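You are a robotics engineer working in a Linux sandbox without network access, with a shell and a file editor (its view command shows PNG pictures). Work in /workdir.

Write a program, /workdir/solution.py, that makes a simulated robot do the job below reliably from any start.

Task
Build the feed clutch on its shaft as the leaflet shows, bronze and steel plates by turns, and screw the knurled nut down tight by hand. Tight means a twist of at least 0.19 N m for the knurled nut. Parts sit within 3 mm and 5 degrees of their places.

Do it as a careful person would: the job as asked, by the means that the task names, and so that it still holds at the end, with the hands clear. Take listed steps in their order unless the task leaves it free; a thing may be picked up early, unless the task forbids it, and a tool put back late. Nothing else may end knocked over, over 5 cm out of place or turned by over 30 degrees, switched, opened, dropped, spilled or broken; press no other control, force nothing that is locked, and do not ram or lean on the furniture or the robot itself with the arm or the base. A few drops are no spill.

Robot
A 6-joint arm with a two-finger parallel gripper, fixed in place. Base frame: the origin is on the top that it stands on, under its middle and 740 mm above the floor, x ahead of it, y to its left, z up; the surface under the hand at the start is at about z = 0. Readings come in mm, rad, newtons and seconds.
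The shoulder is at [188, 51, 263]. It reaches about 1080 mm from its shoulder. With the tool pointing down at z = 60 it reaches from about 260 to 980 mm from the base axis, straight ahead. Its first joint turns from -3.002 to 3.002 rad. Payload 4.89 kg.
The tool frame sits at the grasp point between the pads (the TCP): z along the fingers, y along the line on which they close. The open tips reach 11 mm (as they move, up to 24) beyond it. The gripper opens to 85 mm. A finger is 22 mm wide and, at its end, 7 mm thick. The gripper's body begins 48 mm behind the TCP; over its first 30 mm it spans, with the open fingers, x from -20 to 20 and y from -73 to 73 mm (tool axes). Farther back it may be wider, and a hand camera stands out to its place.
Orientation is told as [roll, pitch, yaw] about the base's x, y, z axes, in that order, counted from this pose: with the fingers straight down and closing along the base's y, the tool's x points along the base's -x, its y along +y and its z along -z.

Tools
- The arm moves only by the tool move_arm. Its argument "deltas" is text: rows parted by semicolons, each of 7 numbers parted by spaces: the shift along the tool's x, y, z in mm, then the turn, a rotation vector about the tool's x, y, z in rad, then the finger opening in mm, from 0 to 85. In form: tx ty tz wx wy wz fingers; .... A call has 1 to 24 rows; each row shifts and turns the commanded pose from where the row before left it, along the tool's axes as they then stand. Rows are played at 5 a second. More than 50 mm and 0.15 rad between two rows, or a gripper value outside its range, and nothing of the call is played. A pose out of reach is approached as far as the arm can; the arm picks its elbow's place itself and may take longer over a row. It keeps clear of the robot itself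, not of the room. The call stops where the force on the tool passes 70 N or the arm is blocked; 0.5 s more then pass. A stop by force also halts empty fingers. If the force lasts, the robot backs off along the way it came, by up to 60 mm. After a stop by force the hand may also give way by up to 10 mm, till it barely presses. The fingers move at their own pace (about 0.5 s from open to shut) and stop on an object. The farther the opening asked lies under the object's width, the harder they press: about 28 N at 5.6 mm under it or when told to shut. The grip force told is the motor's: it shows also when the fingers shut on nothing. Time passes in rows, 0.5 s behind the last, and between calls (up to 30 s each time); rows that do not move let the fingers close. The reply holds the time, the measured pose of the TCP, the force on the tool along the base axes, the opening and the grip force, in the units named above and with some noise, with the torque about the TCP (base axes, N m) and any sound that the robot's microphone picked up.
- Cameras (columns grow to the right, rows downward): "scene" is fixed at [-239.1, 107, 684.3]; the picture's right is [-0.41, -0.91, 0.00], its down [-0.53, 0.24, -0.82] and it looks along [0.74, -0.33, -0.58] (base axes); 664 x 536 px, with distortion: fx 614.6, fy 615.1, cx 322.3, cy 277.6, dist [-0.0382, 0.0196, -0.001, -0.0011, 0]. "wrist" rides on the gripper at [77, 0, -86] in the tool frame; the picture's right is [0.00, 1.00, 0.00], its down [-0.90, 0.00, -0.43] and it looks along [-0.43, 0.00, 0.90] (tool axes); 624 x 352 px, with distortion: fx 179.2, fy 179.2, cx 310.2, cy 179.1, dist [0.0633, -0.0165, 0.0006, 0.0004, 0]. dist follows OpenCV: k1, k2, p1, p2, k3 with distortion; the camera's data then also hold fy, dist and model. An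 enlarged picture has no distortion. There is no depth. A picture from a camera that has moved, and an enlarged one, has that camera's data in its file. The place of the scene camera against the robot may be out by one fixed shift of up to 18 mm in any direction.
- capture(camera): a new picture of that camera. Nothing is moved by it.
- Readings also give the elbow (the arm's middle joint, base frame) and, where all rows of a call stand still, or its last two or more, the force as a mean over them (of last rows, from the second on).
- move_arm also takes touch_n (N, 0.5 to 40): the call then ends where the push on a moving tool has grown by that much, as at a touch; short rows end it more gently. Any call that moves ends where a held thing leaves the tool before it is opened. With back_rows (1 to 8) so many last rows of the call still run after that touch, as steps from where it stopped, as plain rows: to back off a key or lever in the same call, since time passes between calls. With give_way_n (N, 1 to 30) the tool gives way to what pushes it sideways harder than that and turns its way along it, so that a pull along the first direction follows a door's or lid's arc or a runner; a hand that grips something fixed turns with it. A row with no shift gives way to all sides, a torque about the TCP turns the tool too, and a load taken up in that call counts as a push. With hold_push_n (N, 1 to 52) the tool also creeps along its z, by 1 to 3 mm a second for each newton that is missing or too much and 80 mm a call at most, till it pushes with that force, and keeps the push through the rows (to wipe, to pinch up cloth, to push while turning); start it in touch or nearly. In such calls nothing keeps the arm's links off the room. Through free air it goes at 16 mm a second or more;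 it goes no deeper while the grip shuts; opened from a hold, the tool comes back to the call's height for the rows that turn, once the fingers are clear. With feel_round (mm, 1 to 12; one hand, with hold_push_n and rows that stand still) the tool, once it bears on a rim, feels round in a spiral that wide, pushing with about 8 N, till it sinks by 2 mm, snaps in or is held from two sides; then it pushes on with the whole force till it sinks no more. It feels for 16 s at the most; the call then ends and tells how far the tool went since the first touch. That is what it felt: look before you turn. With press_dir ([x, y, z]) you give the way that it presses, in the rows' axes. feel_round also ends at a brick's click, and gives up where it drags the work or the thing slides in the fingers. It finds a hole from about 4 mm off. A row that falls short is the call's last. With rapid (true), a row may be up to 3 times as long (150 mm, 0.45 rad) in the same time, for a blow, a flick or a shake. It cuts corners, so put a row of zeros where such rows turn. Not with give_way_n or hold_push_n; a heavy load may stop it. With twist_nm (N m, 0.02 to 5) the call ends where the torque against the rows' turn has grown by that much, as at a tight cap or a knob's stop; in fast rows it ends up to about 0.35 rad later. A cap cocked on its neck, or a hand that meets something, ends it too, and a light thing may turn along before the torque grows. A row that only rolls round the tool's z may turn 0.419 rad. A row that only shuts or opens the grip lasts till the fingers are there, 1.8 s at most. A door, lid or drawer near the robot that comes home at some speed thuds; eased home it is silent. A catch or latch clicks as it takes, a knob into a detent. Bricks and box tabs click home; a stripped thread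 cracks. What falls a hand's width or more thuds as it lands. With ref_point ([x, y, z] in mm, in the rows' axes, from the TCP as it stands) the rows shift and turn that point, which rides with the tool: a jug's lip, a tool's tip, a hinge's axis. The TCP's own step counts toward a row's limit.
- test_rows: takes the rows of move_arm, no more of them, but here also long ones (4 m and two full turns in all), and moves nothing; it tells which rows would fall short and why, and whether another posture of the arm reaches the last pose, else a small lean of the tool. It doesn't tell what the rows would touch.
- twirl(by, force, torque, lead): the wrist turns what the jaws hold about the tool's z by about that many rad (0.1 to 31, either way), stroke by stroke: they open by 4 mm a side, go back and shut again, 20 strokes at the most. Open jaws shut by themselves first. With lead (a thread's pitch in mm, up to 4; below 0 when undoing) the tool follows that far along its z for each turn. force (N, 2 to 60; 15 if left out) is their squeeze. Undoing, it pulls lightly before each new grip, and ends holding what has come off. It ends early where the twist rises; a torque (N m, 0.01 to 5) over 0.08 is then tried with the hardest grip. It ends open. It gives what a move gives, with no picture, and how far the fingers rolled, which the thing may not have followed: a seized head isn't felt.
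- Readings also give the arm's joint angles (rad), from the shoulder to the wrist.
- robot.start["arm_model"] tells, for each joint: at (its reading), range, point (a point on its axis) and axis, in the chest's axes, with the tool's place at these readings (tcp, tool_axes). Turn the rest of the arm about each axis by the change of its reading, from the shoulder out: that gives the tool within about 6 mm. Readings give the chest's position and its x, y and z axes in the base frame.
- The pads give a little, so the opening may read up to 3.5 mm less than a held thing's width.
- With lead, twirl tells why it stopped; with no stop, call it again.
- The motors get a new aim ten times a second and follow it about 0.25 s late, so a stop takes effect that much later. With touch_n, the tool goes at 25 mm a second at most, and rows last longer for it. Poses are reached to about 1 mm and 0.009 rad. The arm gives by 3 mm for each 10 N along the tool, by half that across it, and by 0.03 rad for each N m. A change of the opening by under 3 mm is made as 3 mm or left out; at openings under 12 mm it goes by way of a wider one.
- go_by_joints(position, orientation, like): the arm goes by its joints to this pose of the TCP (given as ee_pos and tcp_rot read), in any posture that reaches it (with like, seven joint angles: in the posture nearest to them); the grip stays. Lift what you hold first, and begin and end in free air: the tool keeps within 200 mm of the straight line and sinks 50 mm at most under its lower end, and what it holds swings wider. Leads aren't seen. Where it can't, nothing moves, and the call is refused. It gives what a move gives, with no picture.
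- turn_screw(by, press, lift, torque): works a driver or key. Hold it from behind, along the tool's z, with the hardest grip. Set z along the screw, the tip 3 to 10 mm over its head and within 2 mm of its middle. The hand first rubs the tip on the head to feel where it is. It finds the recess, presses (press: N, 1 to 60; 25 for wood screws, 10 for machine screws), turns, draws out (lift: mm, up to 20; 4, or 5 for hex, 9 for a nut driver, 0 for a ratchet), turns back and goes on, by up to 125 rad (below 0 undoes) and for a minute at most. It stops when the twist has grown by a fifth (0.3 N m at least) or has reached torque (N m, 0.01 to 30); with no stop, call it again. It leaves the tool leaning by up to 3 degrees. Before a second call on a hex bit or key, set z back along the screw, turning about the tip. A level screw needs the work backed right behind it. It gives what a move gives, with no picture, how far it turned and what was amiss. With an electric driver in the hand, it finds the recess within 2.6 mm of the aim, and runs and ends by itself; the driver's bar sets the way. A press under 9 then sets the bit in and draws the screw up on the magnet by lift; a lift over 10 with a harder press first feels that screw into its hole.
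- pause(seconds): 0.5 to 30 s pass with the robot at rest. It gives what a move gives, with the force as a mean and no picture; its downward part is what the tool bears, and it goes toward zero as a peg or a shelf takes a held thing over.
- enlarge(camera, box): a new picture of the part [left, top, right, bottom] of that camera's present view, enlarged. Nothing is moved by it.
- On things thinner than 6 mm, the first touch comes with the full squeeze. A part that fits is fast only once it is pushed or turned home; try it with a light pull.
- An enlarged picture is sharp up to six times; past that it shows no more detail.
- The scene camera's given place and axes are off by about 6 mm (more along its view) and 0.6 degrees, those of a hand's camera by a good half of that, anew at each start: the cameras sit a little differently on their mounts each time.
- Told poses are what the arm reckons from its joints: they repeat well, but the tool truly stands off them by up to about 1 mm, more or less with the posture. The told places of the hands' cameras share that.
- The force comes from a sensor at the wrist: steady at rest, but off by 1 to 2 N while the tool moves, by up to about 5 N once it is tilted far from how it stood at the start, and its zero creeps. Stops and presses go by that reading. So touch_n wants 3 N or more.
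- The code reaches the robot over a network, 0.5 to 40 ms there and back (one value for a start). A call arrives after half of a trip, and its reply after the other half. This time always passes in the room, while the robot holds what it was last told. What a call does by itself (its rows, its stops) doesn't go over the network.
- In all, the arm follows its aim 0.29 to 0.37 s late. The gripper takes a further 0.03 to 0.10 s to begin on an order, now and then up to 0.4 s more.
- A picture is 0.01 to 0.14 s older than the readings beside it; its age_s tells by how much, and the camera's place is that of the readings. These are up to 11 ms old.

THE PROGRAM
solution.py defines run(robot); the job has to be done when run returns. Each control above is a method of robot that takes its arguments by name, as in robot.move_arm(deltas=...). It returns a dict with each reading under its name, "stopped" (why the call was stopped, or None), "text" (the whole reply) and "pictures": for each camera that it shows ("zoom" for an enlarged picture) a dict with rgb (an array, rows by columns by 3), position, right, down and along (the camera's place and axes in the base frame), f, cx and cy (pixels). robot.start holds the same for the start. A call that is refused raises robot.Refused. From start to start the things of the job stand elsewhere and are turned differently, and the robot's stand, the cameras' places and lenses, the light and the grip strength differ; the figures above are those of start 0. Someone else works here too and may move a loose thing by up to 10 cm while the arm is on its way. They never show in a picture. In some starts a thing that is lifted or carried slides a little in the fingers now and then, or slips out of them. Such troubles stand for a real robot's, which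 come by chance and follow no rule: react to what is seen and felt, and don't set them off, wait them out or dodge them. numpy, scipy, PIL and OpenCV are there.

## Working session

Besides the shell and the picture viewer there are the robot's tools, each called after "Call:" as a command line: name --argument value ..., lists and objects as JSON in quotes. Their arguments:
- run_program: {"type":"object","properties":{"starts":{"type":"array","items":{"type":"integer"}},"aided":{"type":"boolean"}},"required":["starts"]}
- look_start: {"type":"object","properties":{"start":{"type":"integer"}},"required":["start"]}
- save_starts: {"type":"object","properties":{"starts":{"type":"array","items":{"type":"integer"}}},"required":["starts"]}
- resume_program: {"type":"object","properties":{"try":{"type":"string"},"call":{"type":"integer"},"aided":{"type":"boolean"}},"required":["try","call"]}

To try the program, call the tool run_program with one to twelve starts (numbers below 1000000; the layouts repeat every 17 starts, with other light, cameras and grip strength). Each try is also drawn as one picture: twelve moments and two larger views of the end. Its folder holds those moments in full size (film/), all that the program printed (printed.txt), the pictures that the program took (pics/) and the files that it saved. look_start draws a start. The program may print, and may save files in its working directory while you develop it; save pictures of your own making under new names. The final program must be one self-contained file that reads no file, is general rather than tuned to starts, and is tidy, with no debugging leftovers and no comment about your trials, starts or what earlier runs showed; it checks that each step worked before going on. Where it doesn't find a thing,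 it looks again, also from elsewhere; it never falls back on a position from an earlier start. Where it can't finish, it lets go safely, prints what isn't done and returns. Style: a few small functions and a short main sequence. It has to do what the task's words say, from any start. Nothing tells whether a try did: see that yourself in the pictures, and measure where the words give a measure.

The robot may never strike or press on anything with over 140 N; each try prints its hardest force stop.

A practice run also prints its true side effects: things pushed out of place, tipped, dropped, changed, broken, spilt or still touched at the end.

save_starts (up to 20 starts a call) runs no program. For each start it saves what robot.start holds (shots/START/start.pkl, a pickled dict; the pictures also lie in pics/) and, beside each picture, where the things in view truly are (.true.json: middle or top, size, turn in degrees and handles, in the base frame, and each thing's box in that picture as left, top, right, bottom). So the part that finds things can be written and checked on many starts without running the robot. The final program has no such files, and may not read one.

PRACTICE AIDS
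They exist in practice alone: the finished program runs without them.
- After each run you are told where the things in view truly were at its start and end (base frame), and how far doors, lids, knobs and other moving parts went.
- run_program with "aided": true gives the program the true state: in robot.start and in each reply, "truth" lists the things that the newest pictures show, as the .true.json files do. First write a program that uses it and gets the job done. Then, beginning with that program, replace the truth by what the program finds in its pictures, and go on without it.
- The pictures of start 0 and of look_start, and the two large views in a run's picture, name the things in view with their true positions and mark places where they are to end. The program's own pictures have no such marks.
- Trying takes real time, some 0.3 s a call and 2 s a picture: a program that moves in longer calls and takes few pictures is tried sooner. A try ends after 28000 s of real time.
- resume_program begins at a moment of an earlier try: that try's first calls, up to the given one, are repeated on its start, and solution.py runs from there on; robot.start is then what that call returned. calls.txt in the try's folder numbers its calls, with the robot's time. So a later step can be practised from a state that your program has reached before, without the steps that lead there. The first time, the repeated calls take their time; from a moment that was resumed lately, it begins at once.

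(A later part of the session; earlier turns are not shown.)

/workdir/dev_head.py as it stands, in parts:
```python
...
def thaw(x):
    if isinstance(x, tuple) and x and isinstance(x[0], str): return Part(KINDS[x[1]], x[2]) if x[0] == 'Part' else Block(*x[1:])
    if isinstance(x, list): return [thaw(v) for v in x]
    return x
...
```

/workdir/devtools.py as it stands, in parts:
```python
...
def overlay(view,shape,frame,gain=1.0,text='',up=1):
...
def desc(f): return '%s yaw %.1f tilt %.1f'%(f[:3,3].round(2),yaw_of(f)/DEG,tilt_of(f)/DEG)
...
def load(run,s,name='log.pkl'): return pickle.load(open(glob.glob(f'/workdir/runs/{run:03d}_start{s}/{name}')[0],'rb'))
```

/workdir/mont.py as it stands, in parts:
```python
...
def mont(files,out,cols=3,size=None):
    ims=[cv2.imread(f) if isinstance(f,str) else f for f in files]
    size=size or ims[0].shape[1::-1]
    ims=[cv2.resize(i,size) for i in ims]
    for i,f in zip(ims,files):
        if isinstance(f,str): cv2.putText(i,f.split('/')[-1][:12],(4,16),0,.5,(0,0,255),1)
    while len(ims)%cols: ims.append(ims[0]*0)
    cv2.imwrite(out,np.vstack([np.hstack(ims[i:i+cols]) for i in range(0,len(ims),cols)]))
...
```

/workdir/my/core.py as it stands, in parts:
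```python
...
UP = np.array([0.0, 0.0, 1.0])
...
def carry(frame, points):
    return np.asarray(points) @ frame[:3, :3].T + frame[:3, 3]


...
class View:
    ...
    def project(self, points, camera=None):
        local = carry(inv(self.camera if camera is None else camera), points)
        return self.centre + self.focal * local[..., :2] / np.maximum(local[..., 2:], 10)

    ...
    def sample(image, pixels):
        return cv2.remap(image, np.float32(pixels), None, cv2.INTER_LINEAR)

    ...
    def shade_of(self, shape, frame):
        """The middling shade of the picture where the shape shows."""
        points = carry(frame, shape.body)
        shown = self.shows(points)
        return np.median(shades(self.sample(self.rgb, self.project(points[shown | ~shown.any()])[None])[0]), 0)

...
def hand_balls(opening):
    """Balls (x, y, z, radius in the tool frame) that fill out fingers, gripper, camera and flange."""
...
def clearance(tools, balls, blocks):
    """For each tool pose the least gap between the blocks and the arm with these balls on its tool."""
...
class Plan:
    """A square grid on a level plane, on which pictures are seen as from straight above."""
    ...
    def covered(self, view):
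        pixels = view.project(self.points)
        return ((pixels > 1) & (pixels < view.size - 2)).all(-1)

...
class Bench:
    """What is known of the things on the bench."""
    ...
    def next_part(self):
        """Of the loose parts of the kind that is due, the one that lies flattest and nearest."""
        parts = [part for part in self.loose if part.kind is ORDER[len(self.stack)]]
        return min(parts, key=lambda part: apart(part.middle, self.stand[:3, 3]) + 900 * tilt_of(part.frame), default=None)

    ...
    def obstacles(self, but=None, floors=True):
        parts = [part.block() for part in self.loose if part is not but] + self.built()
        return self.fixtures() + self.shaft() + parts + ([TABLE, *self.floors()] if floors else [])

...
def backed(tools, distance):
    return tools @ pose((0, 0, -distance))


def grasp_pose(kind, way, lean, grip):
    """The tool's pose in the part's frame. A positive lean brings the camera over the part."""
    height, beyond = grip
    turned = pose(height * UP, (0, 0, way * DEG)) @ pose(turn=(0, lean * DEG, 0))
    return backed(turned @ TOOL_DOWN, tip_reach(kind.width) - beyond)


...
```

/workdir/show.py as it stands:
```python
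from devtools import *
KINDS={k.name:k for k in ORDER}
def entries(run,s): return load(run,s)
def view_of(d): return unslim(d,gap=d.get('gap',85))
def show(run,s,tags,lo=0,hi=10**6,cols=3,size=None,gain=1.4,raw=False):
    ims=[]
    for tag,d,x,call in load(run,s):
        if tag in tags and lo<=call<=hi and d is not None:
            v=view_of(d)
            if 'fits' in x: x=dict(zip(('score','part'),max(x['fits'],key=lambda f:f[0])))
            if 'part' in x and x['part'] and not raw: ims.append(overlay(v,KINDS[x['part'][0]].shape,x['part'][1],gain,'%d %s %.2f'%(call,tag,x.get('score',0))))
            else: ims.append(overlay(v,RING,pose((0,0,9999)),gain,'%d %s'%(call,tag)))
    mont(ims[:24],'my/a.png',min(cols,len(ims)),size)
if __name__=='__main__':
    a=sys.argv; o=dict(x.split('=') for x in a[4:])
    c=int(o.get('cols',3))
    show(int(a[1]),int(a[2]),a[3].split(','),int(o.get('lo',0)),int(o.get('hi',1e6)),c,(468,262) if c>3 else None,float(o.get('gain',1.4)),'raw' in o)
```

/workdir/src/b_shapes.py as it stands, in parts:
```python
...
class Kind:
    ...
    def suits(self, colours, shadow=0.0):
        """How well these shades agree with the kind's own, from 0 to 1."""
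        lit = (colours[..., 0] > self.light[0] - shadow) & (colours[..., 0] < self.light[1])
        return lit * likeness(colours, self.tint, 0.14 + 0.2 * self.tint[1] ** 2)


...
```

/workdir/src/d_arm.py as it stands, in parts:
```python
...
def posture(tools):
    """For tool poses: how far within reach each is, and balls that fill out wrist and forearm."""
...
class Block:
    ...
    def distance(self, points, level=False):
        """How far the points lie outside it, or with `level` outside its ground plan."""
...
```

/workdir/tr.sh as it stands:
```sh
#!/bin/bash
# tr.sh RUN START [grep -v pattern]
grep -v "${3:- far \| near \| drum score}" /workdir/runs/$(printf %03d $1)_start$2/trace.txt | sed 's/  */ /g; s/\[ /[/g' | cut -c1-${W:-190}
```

```bash
cd /workdir && cat > t25.py <<'E'
from show import *
ims=[]
for s,lo,hi,tags in [(4,341,395,('fit','far','near','held')),(8,116,183,('fit','far'))]:
  for tag,d,x,call in load(28,s):
    if tag in tags and lo<=call<=hi and d is not None:
        if 'fits' in x: x=dict(zip(('score','part'),max(x['fits'],key=lambda f:f[0])))
        n=x['part'][0]
        if s==8 and ('plate' in n and x['score']>.5): continue
        ims.append(overlay(view_of(d),KINDS[n].shape,x['part'][1],1.3,'%d %d %s %s %.2f %s'%(s,call,tag,n[-6:],x['score'],np.int32(x['part'][1][:3,3]))))
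print(len(ims)); mont(ims[:35],'my/a.png',5,(390,220))
E
python3 t25.py
```

```text
22
```

View /workdir/my/a.png

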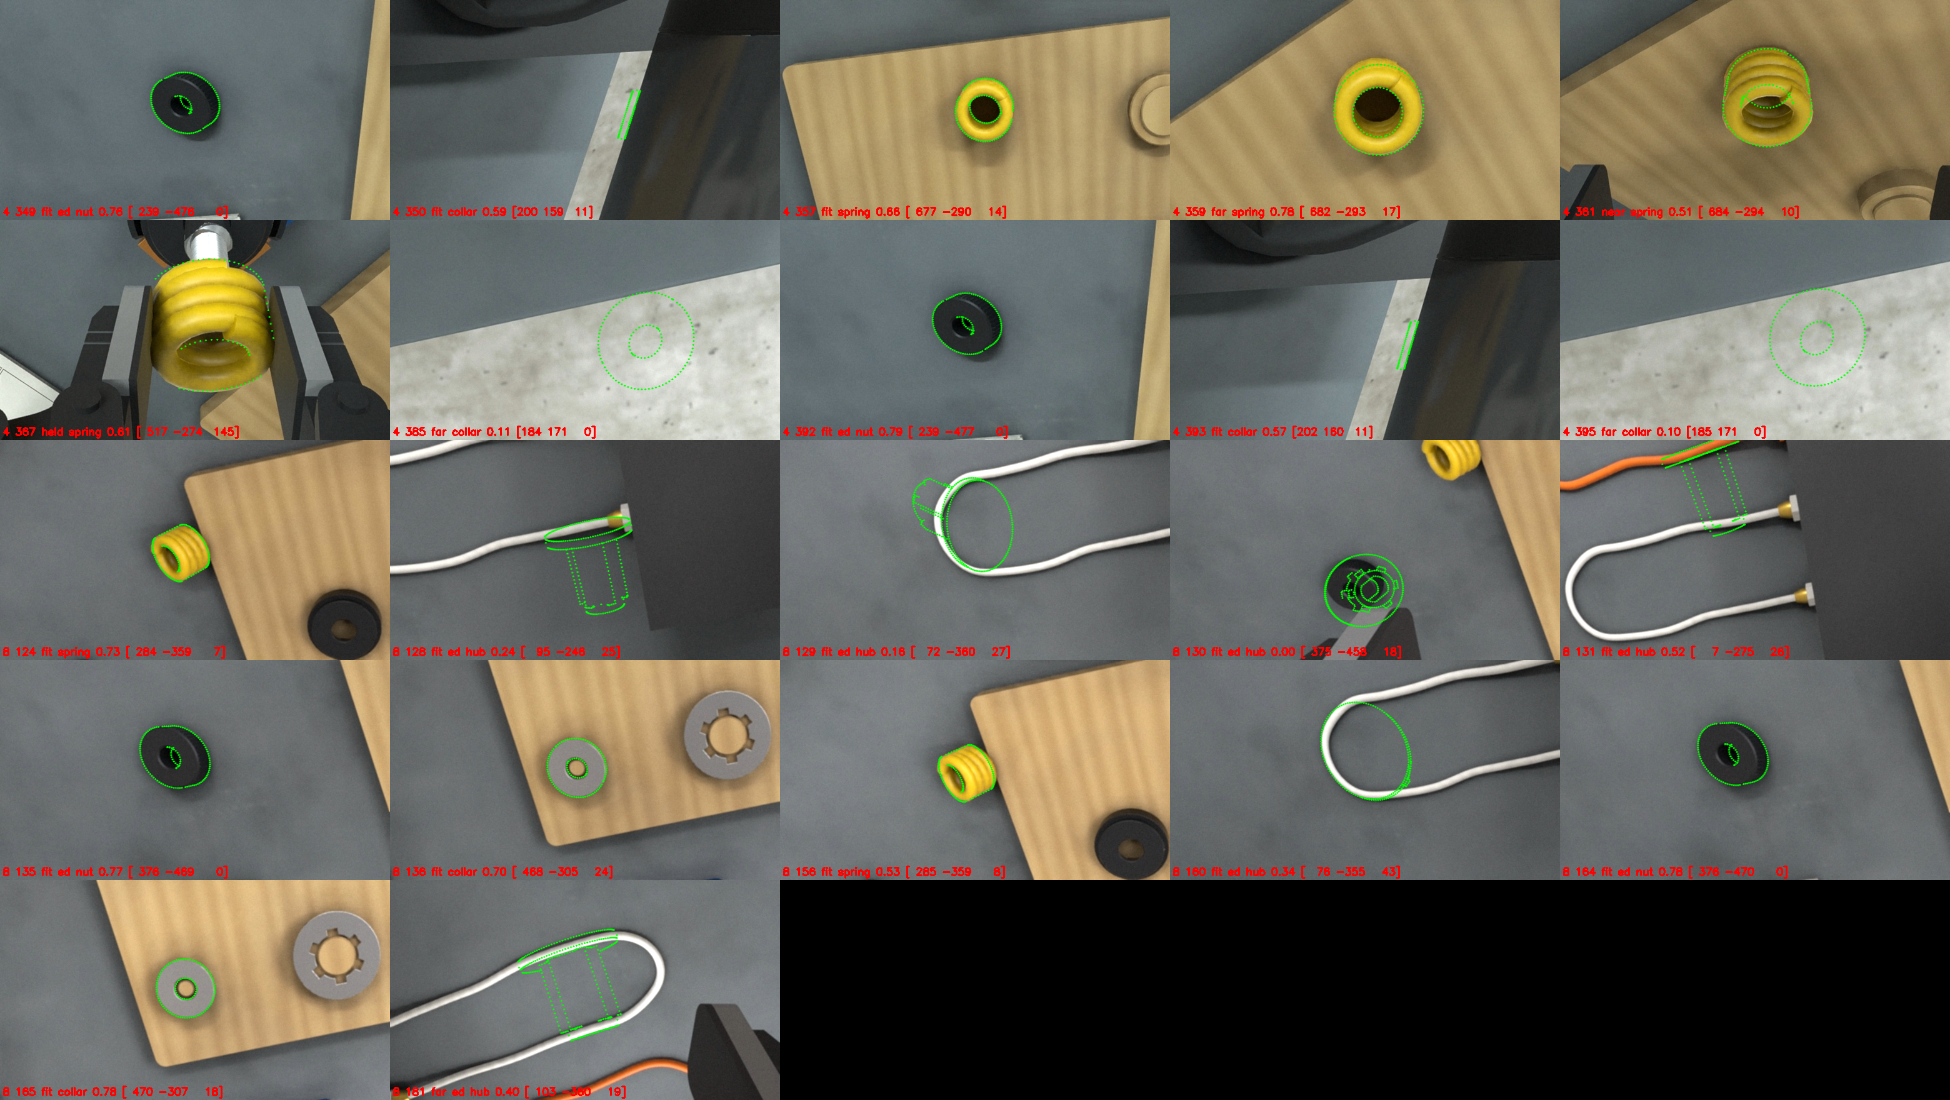

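```bash
cd /workdir && cat > simstate.py <<'E'
from show import *
exec(open('dev_head.py').read().split('STATE = {}')[0])
import core
core.trace=lambda *a,**k:None
class A(Arm):
    def __init__(s): s.played=[]
    def play(s,tools,**o):
        s.played+=list(tools); s.tool=s.aim=tools[-1]; return True
def state(run,s,call):
    S=[x for t,_,x,c in load(run,s) if t=='state' and c<=call][-1]
    b=Bench(); a=A()
    for k,v in S['bench'].items(): setattr(b,k,thaw(v))
    for k,v in S['arm'].items():
        if k!='lens': setattr(a,k,thaw(v))
    return a,b
E
cat > t26.py <<'E'
from simstate import *
./tr
E
cat > t26.py <<'E'
from simstate import *
a,b=state(28,6,110)
p=b.next_part(); print(desc(p.frame) if p else None)
if p is None:
    a,b=state(28,6,88); p=b.next_part(); print(desc(p.frame))
k=p.kind
for lean in (0,8,16,-16,24,32,-32,40):
  for way in k.ways:
    t=(p.frame@grasp_pose(k,way,lean,k.grips[0]))[None]
    c=[min(clearance(backed(t,h),hand_balls(73),[o])[0] for h in (0,20,45)) for o in b.obstacles(but=p,floors=False)]
    print(lean,way,round(min(c)),np.argmin(c),end=' | ')
  print()
print([np.int32(o.frame[:3,3]).tolist() for o in b.obstacles(but=p,floors=False)][:6])
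E
python3 t26.py; ./tr.sh 28 6 zzz | sed -n 1,14p
```

```text
None
18 furniture boards=[(0.75, array([810.2 , -257.72])), (0.66, array([314.2 , -297.72]))] sheets=[(0.74, array([538.2 , -485.72]), 180)]
67 survey missing=[]
69 far score=0.79 part=thrust ring [930.4 -313.6 24. ] yaw -1.0 tilt 0.0
71 near score=0.68 part=thrust ring [931.8 -313.8 21.4] yaw -2.8 tilt 0.0
74 gripped gap=33.50 off=[0.27 -0.05 0.11] lean=8.00
77 held score=0.94 part=thrust ring [568.8 -325.1 145.3] yaw -30.0 tilt 0.4 expected=[569.2 -325.6 145.4]
82 lowered short=0.72 at=[-0.75 -0.14 66.72]
86 seated score=0.73 part=thrust ring [569.9 -325.7 34.5] yaw -0.4 tilt 0.1 off=[-0.04 0.01 0.48]
86 setback why=there is no room to take hold of the clutch drum
89 seated score=0.11 part=clutch drum [569.8 -325.7 37. ] yaw 2.1 tilt 0.4 off=[-0.08 -0.04 -1.03]
121 survey missing=[]
123 far score=0.46 part=clutch drum [838.7 -531. 0. ] yaw 23.1 tilt 0.0
123 setback why=there is no room to take hold of the clutch drum
126 seated score=0.09 part=clutch drum [569.8 -325.6 37.4] yaw -0.4 tilt 0.3 off=[-0.08 0.04 -0.56]Traceback (most recent call last):
  File "/workdir/t26.py", line 5, in <module>
    a,b=state(28,6,88); p=b.next_part(); print(desc(p.frame))
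                                                    ^^^^^^^
AttributeError: 'NoneType' object has no attribute 'frame'
```

View /workdir/runs/028_start6/film/05_116s.png

```text
The path /workdir/runs/028_start6/film/05_116s.png does not exist. Please provide a valid path.
```

```bash
cd /workdir && cat > t26.py <<'E'
from simstate import *
a,b=state(28,6,122)
p=b.next_part(); print(desc(p.frame))
k=p.kind
for lean in (0,8,16,-16,24,32,-32,40):
  for way in k.ways:
    t=(p.frame@grasp_pose(k,way,lean,k.grips[0]))[None]
    c=[min(clearance(backed(t,h),hand_balls(73),[o])[0] for h in (0,20,45)) for o in b.obstacles(but=p,floors=False)]
    print(lean,way,round(min(c)),np.argmin(c),end=' | ')
  print()
print([np.int32(o.frame[:3,3]).tolist() for o in b.obstacles(but=p,floors=False)][:6])
ims=[]
for s in (0,4,6,8,13,15):
    a,b=state(28,s,80); V=[view_of(d) for t,d,x,c in load(28,s) if t=='wide'][:8]
    plan=Plan(b.stand[:3,3],600,3,0); acc=0;w=1e-9
    for v in V:
        ww=(plan.covered(v)*(500/norm(plan.points-v.camera[:3,3],axis=-1))**4)[...,None]; acc=acc+ww*v.sample(v.rgb,v.project(plan.points)); w=w+ww
    im=np.uint8(np.clip(acc/w,0,255))[:,:,::-1].copy()
    for blk in b.leaflet:
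        for z,col in((0,(0,0,255)),):
            d=blk.distance(plan.points+z*UP); im[np.abs(d)<2]=col
    ims.append(im[::-1])
mont(ims,'my/a.png',3,(600,600))
E
python3 t26.py; ls runs/028_start6/film
```

```text
[ 838.53 -530.7     0.  ] yaw 23.5 tilt 0.0
0 45 -122 0 | 0 135 -122 0 | 0 225 -122 0 | 0 315 -122 0 | 
8 45 -114 0 | 8 135 -18 3 | 8 225 -133 0 | 8 315 -165 0 | 
16 45 -107 0 | 16 135 -7 2 | 16 225 -145 0 | 16 315 -207 0 | 
-16 45 -145 0 | -16 135 -207 0 | -16 225 -107 0 | -16 315 -7 2 | 
24 45 -103 0 | 24 135 -9 2 | 24 225 -158 0 | 24 315 -250 0 | 
32 45 -101 0 | 32 135 -16 2 | 32 225 -173 0 | 32 315 -291 0 | 
-32 45 -173 0 | -32 135 -291 0 | -32 225 -101 0 | -32 315 -16 2 | 
40 45 -100 0 | 40 135 -23 2 | 40 225 -189 0 | 40 315 -331 0 | 
[[-50, -50, 85], [60, 0, 165], [538, -538, 134], [538, -641, 135], [538, -800, 500], [215, -218, 15]]
00_0s.png
01_23s.png
02_46s.png
03_65s.png
04_87s.png
05_105s.png
06_126s.png
07_148s.png
08_176s.png
09_208s.png
10_247s.png
11_277s.png
```

View /workdir/my/a.png

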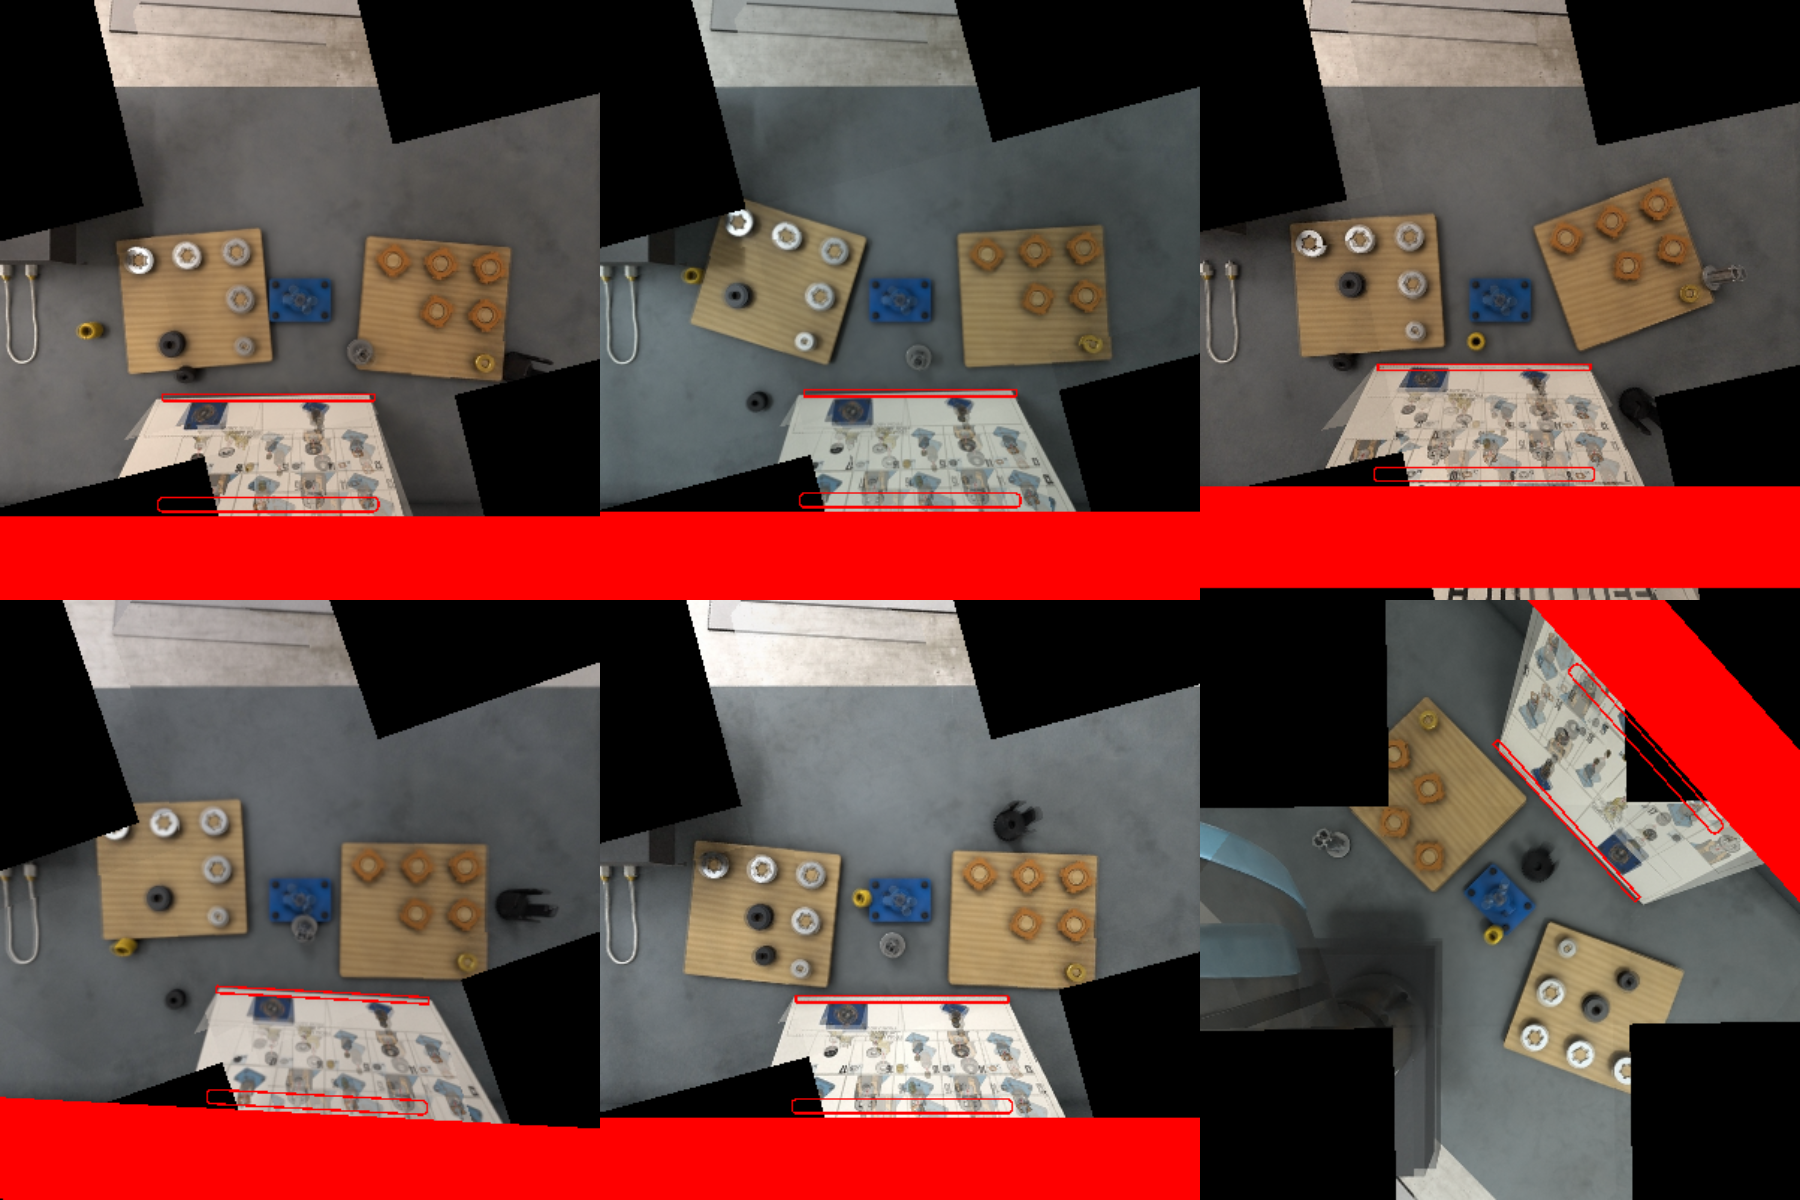

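```bash
cd /workdir && cat > t26.py <<'E'
from simstate import *
a,b=state(28,6,122)
p=b.next_part(); k=p.kind
balls=hand_balls(73)
def worst(t):
    spare,arm=posture(t[None]); C=np.vstack([carry(t,balls[:,:3]),arm[0,:,:3]]); R=np.r_[balls[:,3],arm[0,:,3]]
    D=np.array([o.distance(C)-R for o in b.obstacles(but=p,floors=False)]); i,j=np.unravel_index(D.argmin(),D.shape)
    return '%d(o%d %s) r%d'%(D.min(),i,np.int32(balls[j,:3]).tolist() if j<len(balls) else 'arm%d'%(j-len(balls)),spare[0])
for lean in (4,8,12,16,24,32):
  print(lean,' | '.join('%d: %s'%(way,worst(backed(p.frame@grasp_pose(k,way,lean,k.grips[0]),0))) for way in (120,135,150,165)))
for lean in (-8,-12,-16,-24):
  print(lean,' | '.join('%d: %s'%(way,worst(backed(p.frame@grasp_pose(k,way,lean,k.grips[0]),0))) for way in (300,315,330,345)))
for lean in (8,16,24,32,40):
  print(lean,' | '.join('%d: %s'%(way,worst(backed(p.frame@grasp_pose(k,way,lean,k.grips[0]),0))) for way in (45,60,75,90,105)))
E
python3 t26.py
```

```text
4 120: -21(o3 arm6) r-7 | 135: -24(o3 arm6) r-2 | 150: -27(o3 arm6) r-4 | 165: -30(o3 arm6) r-7
8 120: -12(o3 arm6) r-6 | 135: -18(o3 arm6) r13 | 150: -25(o3 arm6) r10 | 165: -32(o3 arm6) r5
12 120: -1(o3 arm6) r-6 | 135: -10(o3 arm6) r29 | 150: -21(o3 arm6) r25 | 165: -33(o3 arm6) r17
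16 120: 2(o2 arm6) r-6 | 135: -6(o2 arm6) r44 | 150: -16(o2 arm6) r39 | 165: -31(o3 arm6) r29
24 120: 5(o2 arm6) r-6 | 135: -8(o2 [-47, 12, -90]) r47 | 150: -22(o2 arm6) r64 | 165: -36(o2 arm6) r49
32 120: 2(o2 [0, 48, -84]) r-7 | 135: -16(o2 [-47, 12, -90]) r44 | 150: -31(o2 arm6) r85 | 165: -49(o2 arm6) r67
-8 300: -12(o3 arm6) r14 | 315: -18(o3 arm6) r13 | 330: -25(o3 arm6) r10 | 345: -32(o3 arm6) r5
-12 300: -1(o3 arm6) r30 | 315: -10(o3 arm6) r29 | 330: -24(o2 [82, -9, -92]) r25 | 345: -33(o3 arm6) r17
-16 300: 2(o2 arm6) r46 | 315: -6(o2 arm6) r44 | 330: -21(o2 [82, -9, -92]) r39 | 345: -31(o3 arm6) r29
-24 300: 5(o2 arm6) r73 | 315: -9(o2 [82, -9, -92]) r72 | 330: -22(o2 arm6) r64 | 345: -36(o2 arm6) r49
8 45: -6(o3 arm6) r-12 | 60: -3(o3 arm6) r-4 | 75: -3(o3 arm6) r3 | 90: -4(o3 arm6) r9 | 105: -7(o3 arm6) r4
16 45: 18(o3 arm6) r-7 | 60: 18(o2 [0, 55, -62]) r9 | 75: 12(o2 [0, 55, -62]) r24 | 90: 12(o2 [0, 55, -62]) r35 | 105: 10(o2 arm6) r4
24 45: 25(o2 [7, 57, -34]) r-2 | 60: 19(o2 [7, 57, -34]) r21 | 75: 10(o2 [0, 55, -62]) r41 | 90: 7(o2 [0, 55, -62]) r57 | 105: 8(o2 [0, 48, -84]) r4
32 45: 28(o2 [7, 57, -34]) r0 | 60: 20(o2 [7, 57, -34]) r29 | 75: 10(o2 [0, 55, -62]) r55 | 90: 4(o2 [0, 55, -62]) r55 | 105: 1(o2 [0, 48, -84]) r2
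40 45: 30(o2 [7, 57, -34]) r0 | 60: 20(o2 [7, 57, -34]) r34 | 75: 10(o2 [0, 55, -62]) r64 | 90: 0(o2 [0, 55, -62]) r51 | 105: -5(o2 [0, 48, -84]) r0
```

```bash
cd /workdir && cat > t27.py <<'E'
from simstate import *
ims=[]
for s in (0,4,6,8,13,15):
  a,b=state(28,s,80); out=[]
  for tag,d,x,call in load(28,s):
    if tag in ('held','seated','near','far') and x['score']>.3:
        k=KINDS[x['part'][0]]; v=view_of(d); c=v.shade_of(k.shape,x['part'][1])-b.grey; su=k.suits(c,.3)
        if su<.6: out.append((call,tag,k.name[:6],round(x['score'],2),c.round(2).tolist(),round(float(su),2))); ims.append(overlay(v,k.shape,x['part'][1],1,'%d %d %.2f'%(s,call,su)))
  print(s,b.grey,*out,sep='\n  ')
mont(ims[:15],'my/a.png',5,(390,220))
E
python3 t27.py
```

```text
0
  [4.52 0.03 0.03]
  (342, 'held', 'clutch', 0.72, [-0.05000000074505806, 0.23000000417232513, 1.399999976158142], 0.59)
4
  [ 4.52 -0.08 -0.01]
  (367, 'held', 'clutch', 0.61, [-0.12999999523162842, 0.23000000417232513, 1.4299999475479126], 0.53)
  (388, 'seated', 'spring', 0.43, [0.10000000149011612, 0.20000000298023224, 0.699999988079071], 0.0)
  (398, 'seated', 'spring', 0.41, [0.07999999821186066, 0.1899999976158142, 0.7099999785423279], 0.0)
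  (408, 'seated', 'spring', 0.38, [0.05000000074505806, 0.20000000298023224, 0.7599999904632568], 0.0)
  (418, 'seated', 'spring', 0.4, [0.07999999821186066, 0.20000000298023224, 0.7400000095367432], 0.0)
  (428, 'seated', 'spring', 0.42, [0.07999999821186066, 0.20000000298023224, 0.7200000286102295], 0.0)
6
  [4.44 0.03 0.04]
8
  [ 4.51 -0.02 -0.02]
13
  [ 4.72 -0.04 -0.01]
  (260, 'seated', 'steel ', 0.4, [-0.23000000417232513, 0.4399999976158142, 0.6600000262260437], 0.0)
15
  [ 4.42 -0.06  0.01]
  (163, 'held', 'bronze', 0.91, [0.7599999904632568, 0.2199999988079071, 0.4699999988079071], 0.19)
  (170, 'seated', 'bronze', 0.5, [0.07000000029802322, 0.05000000074505806, 0.03999999910593033], 0.0)
```

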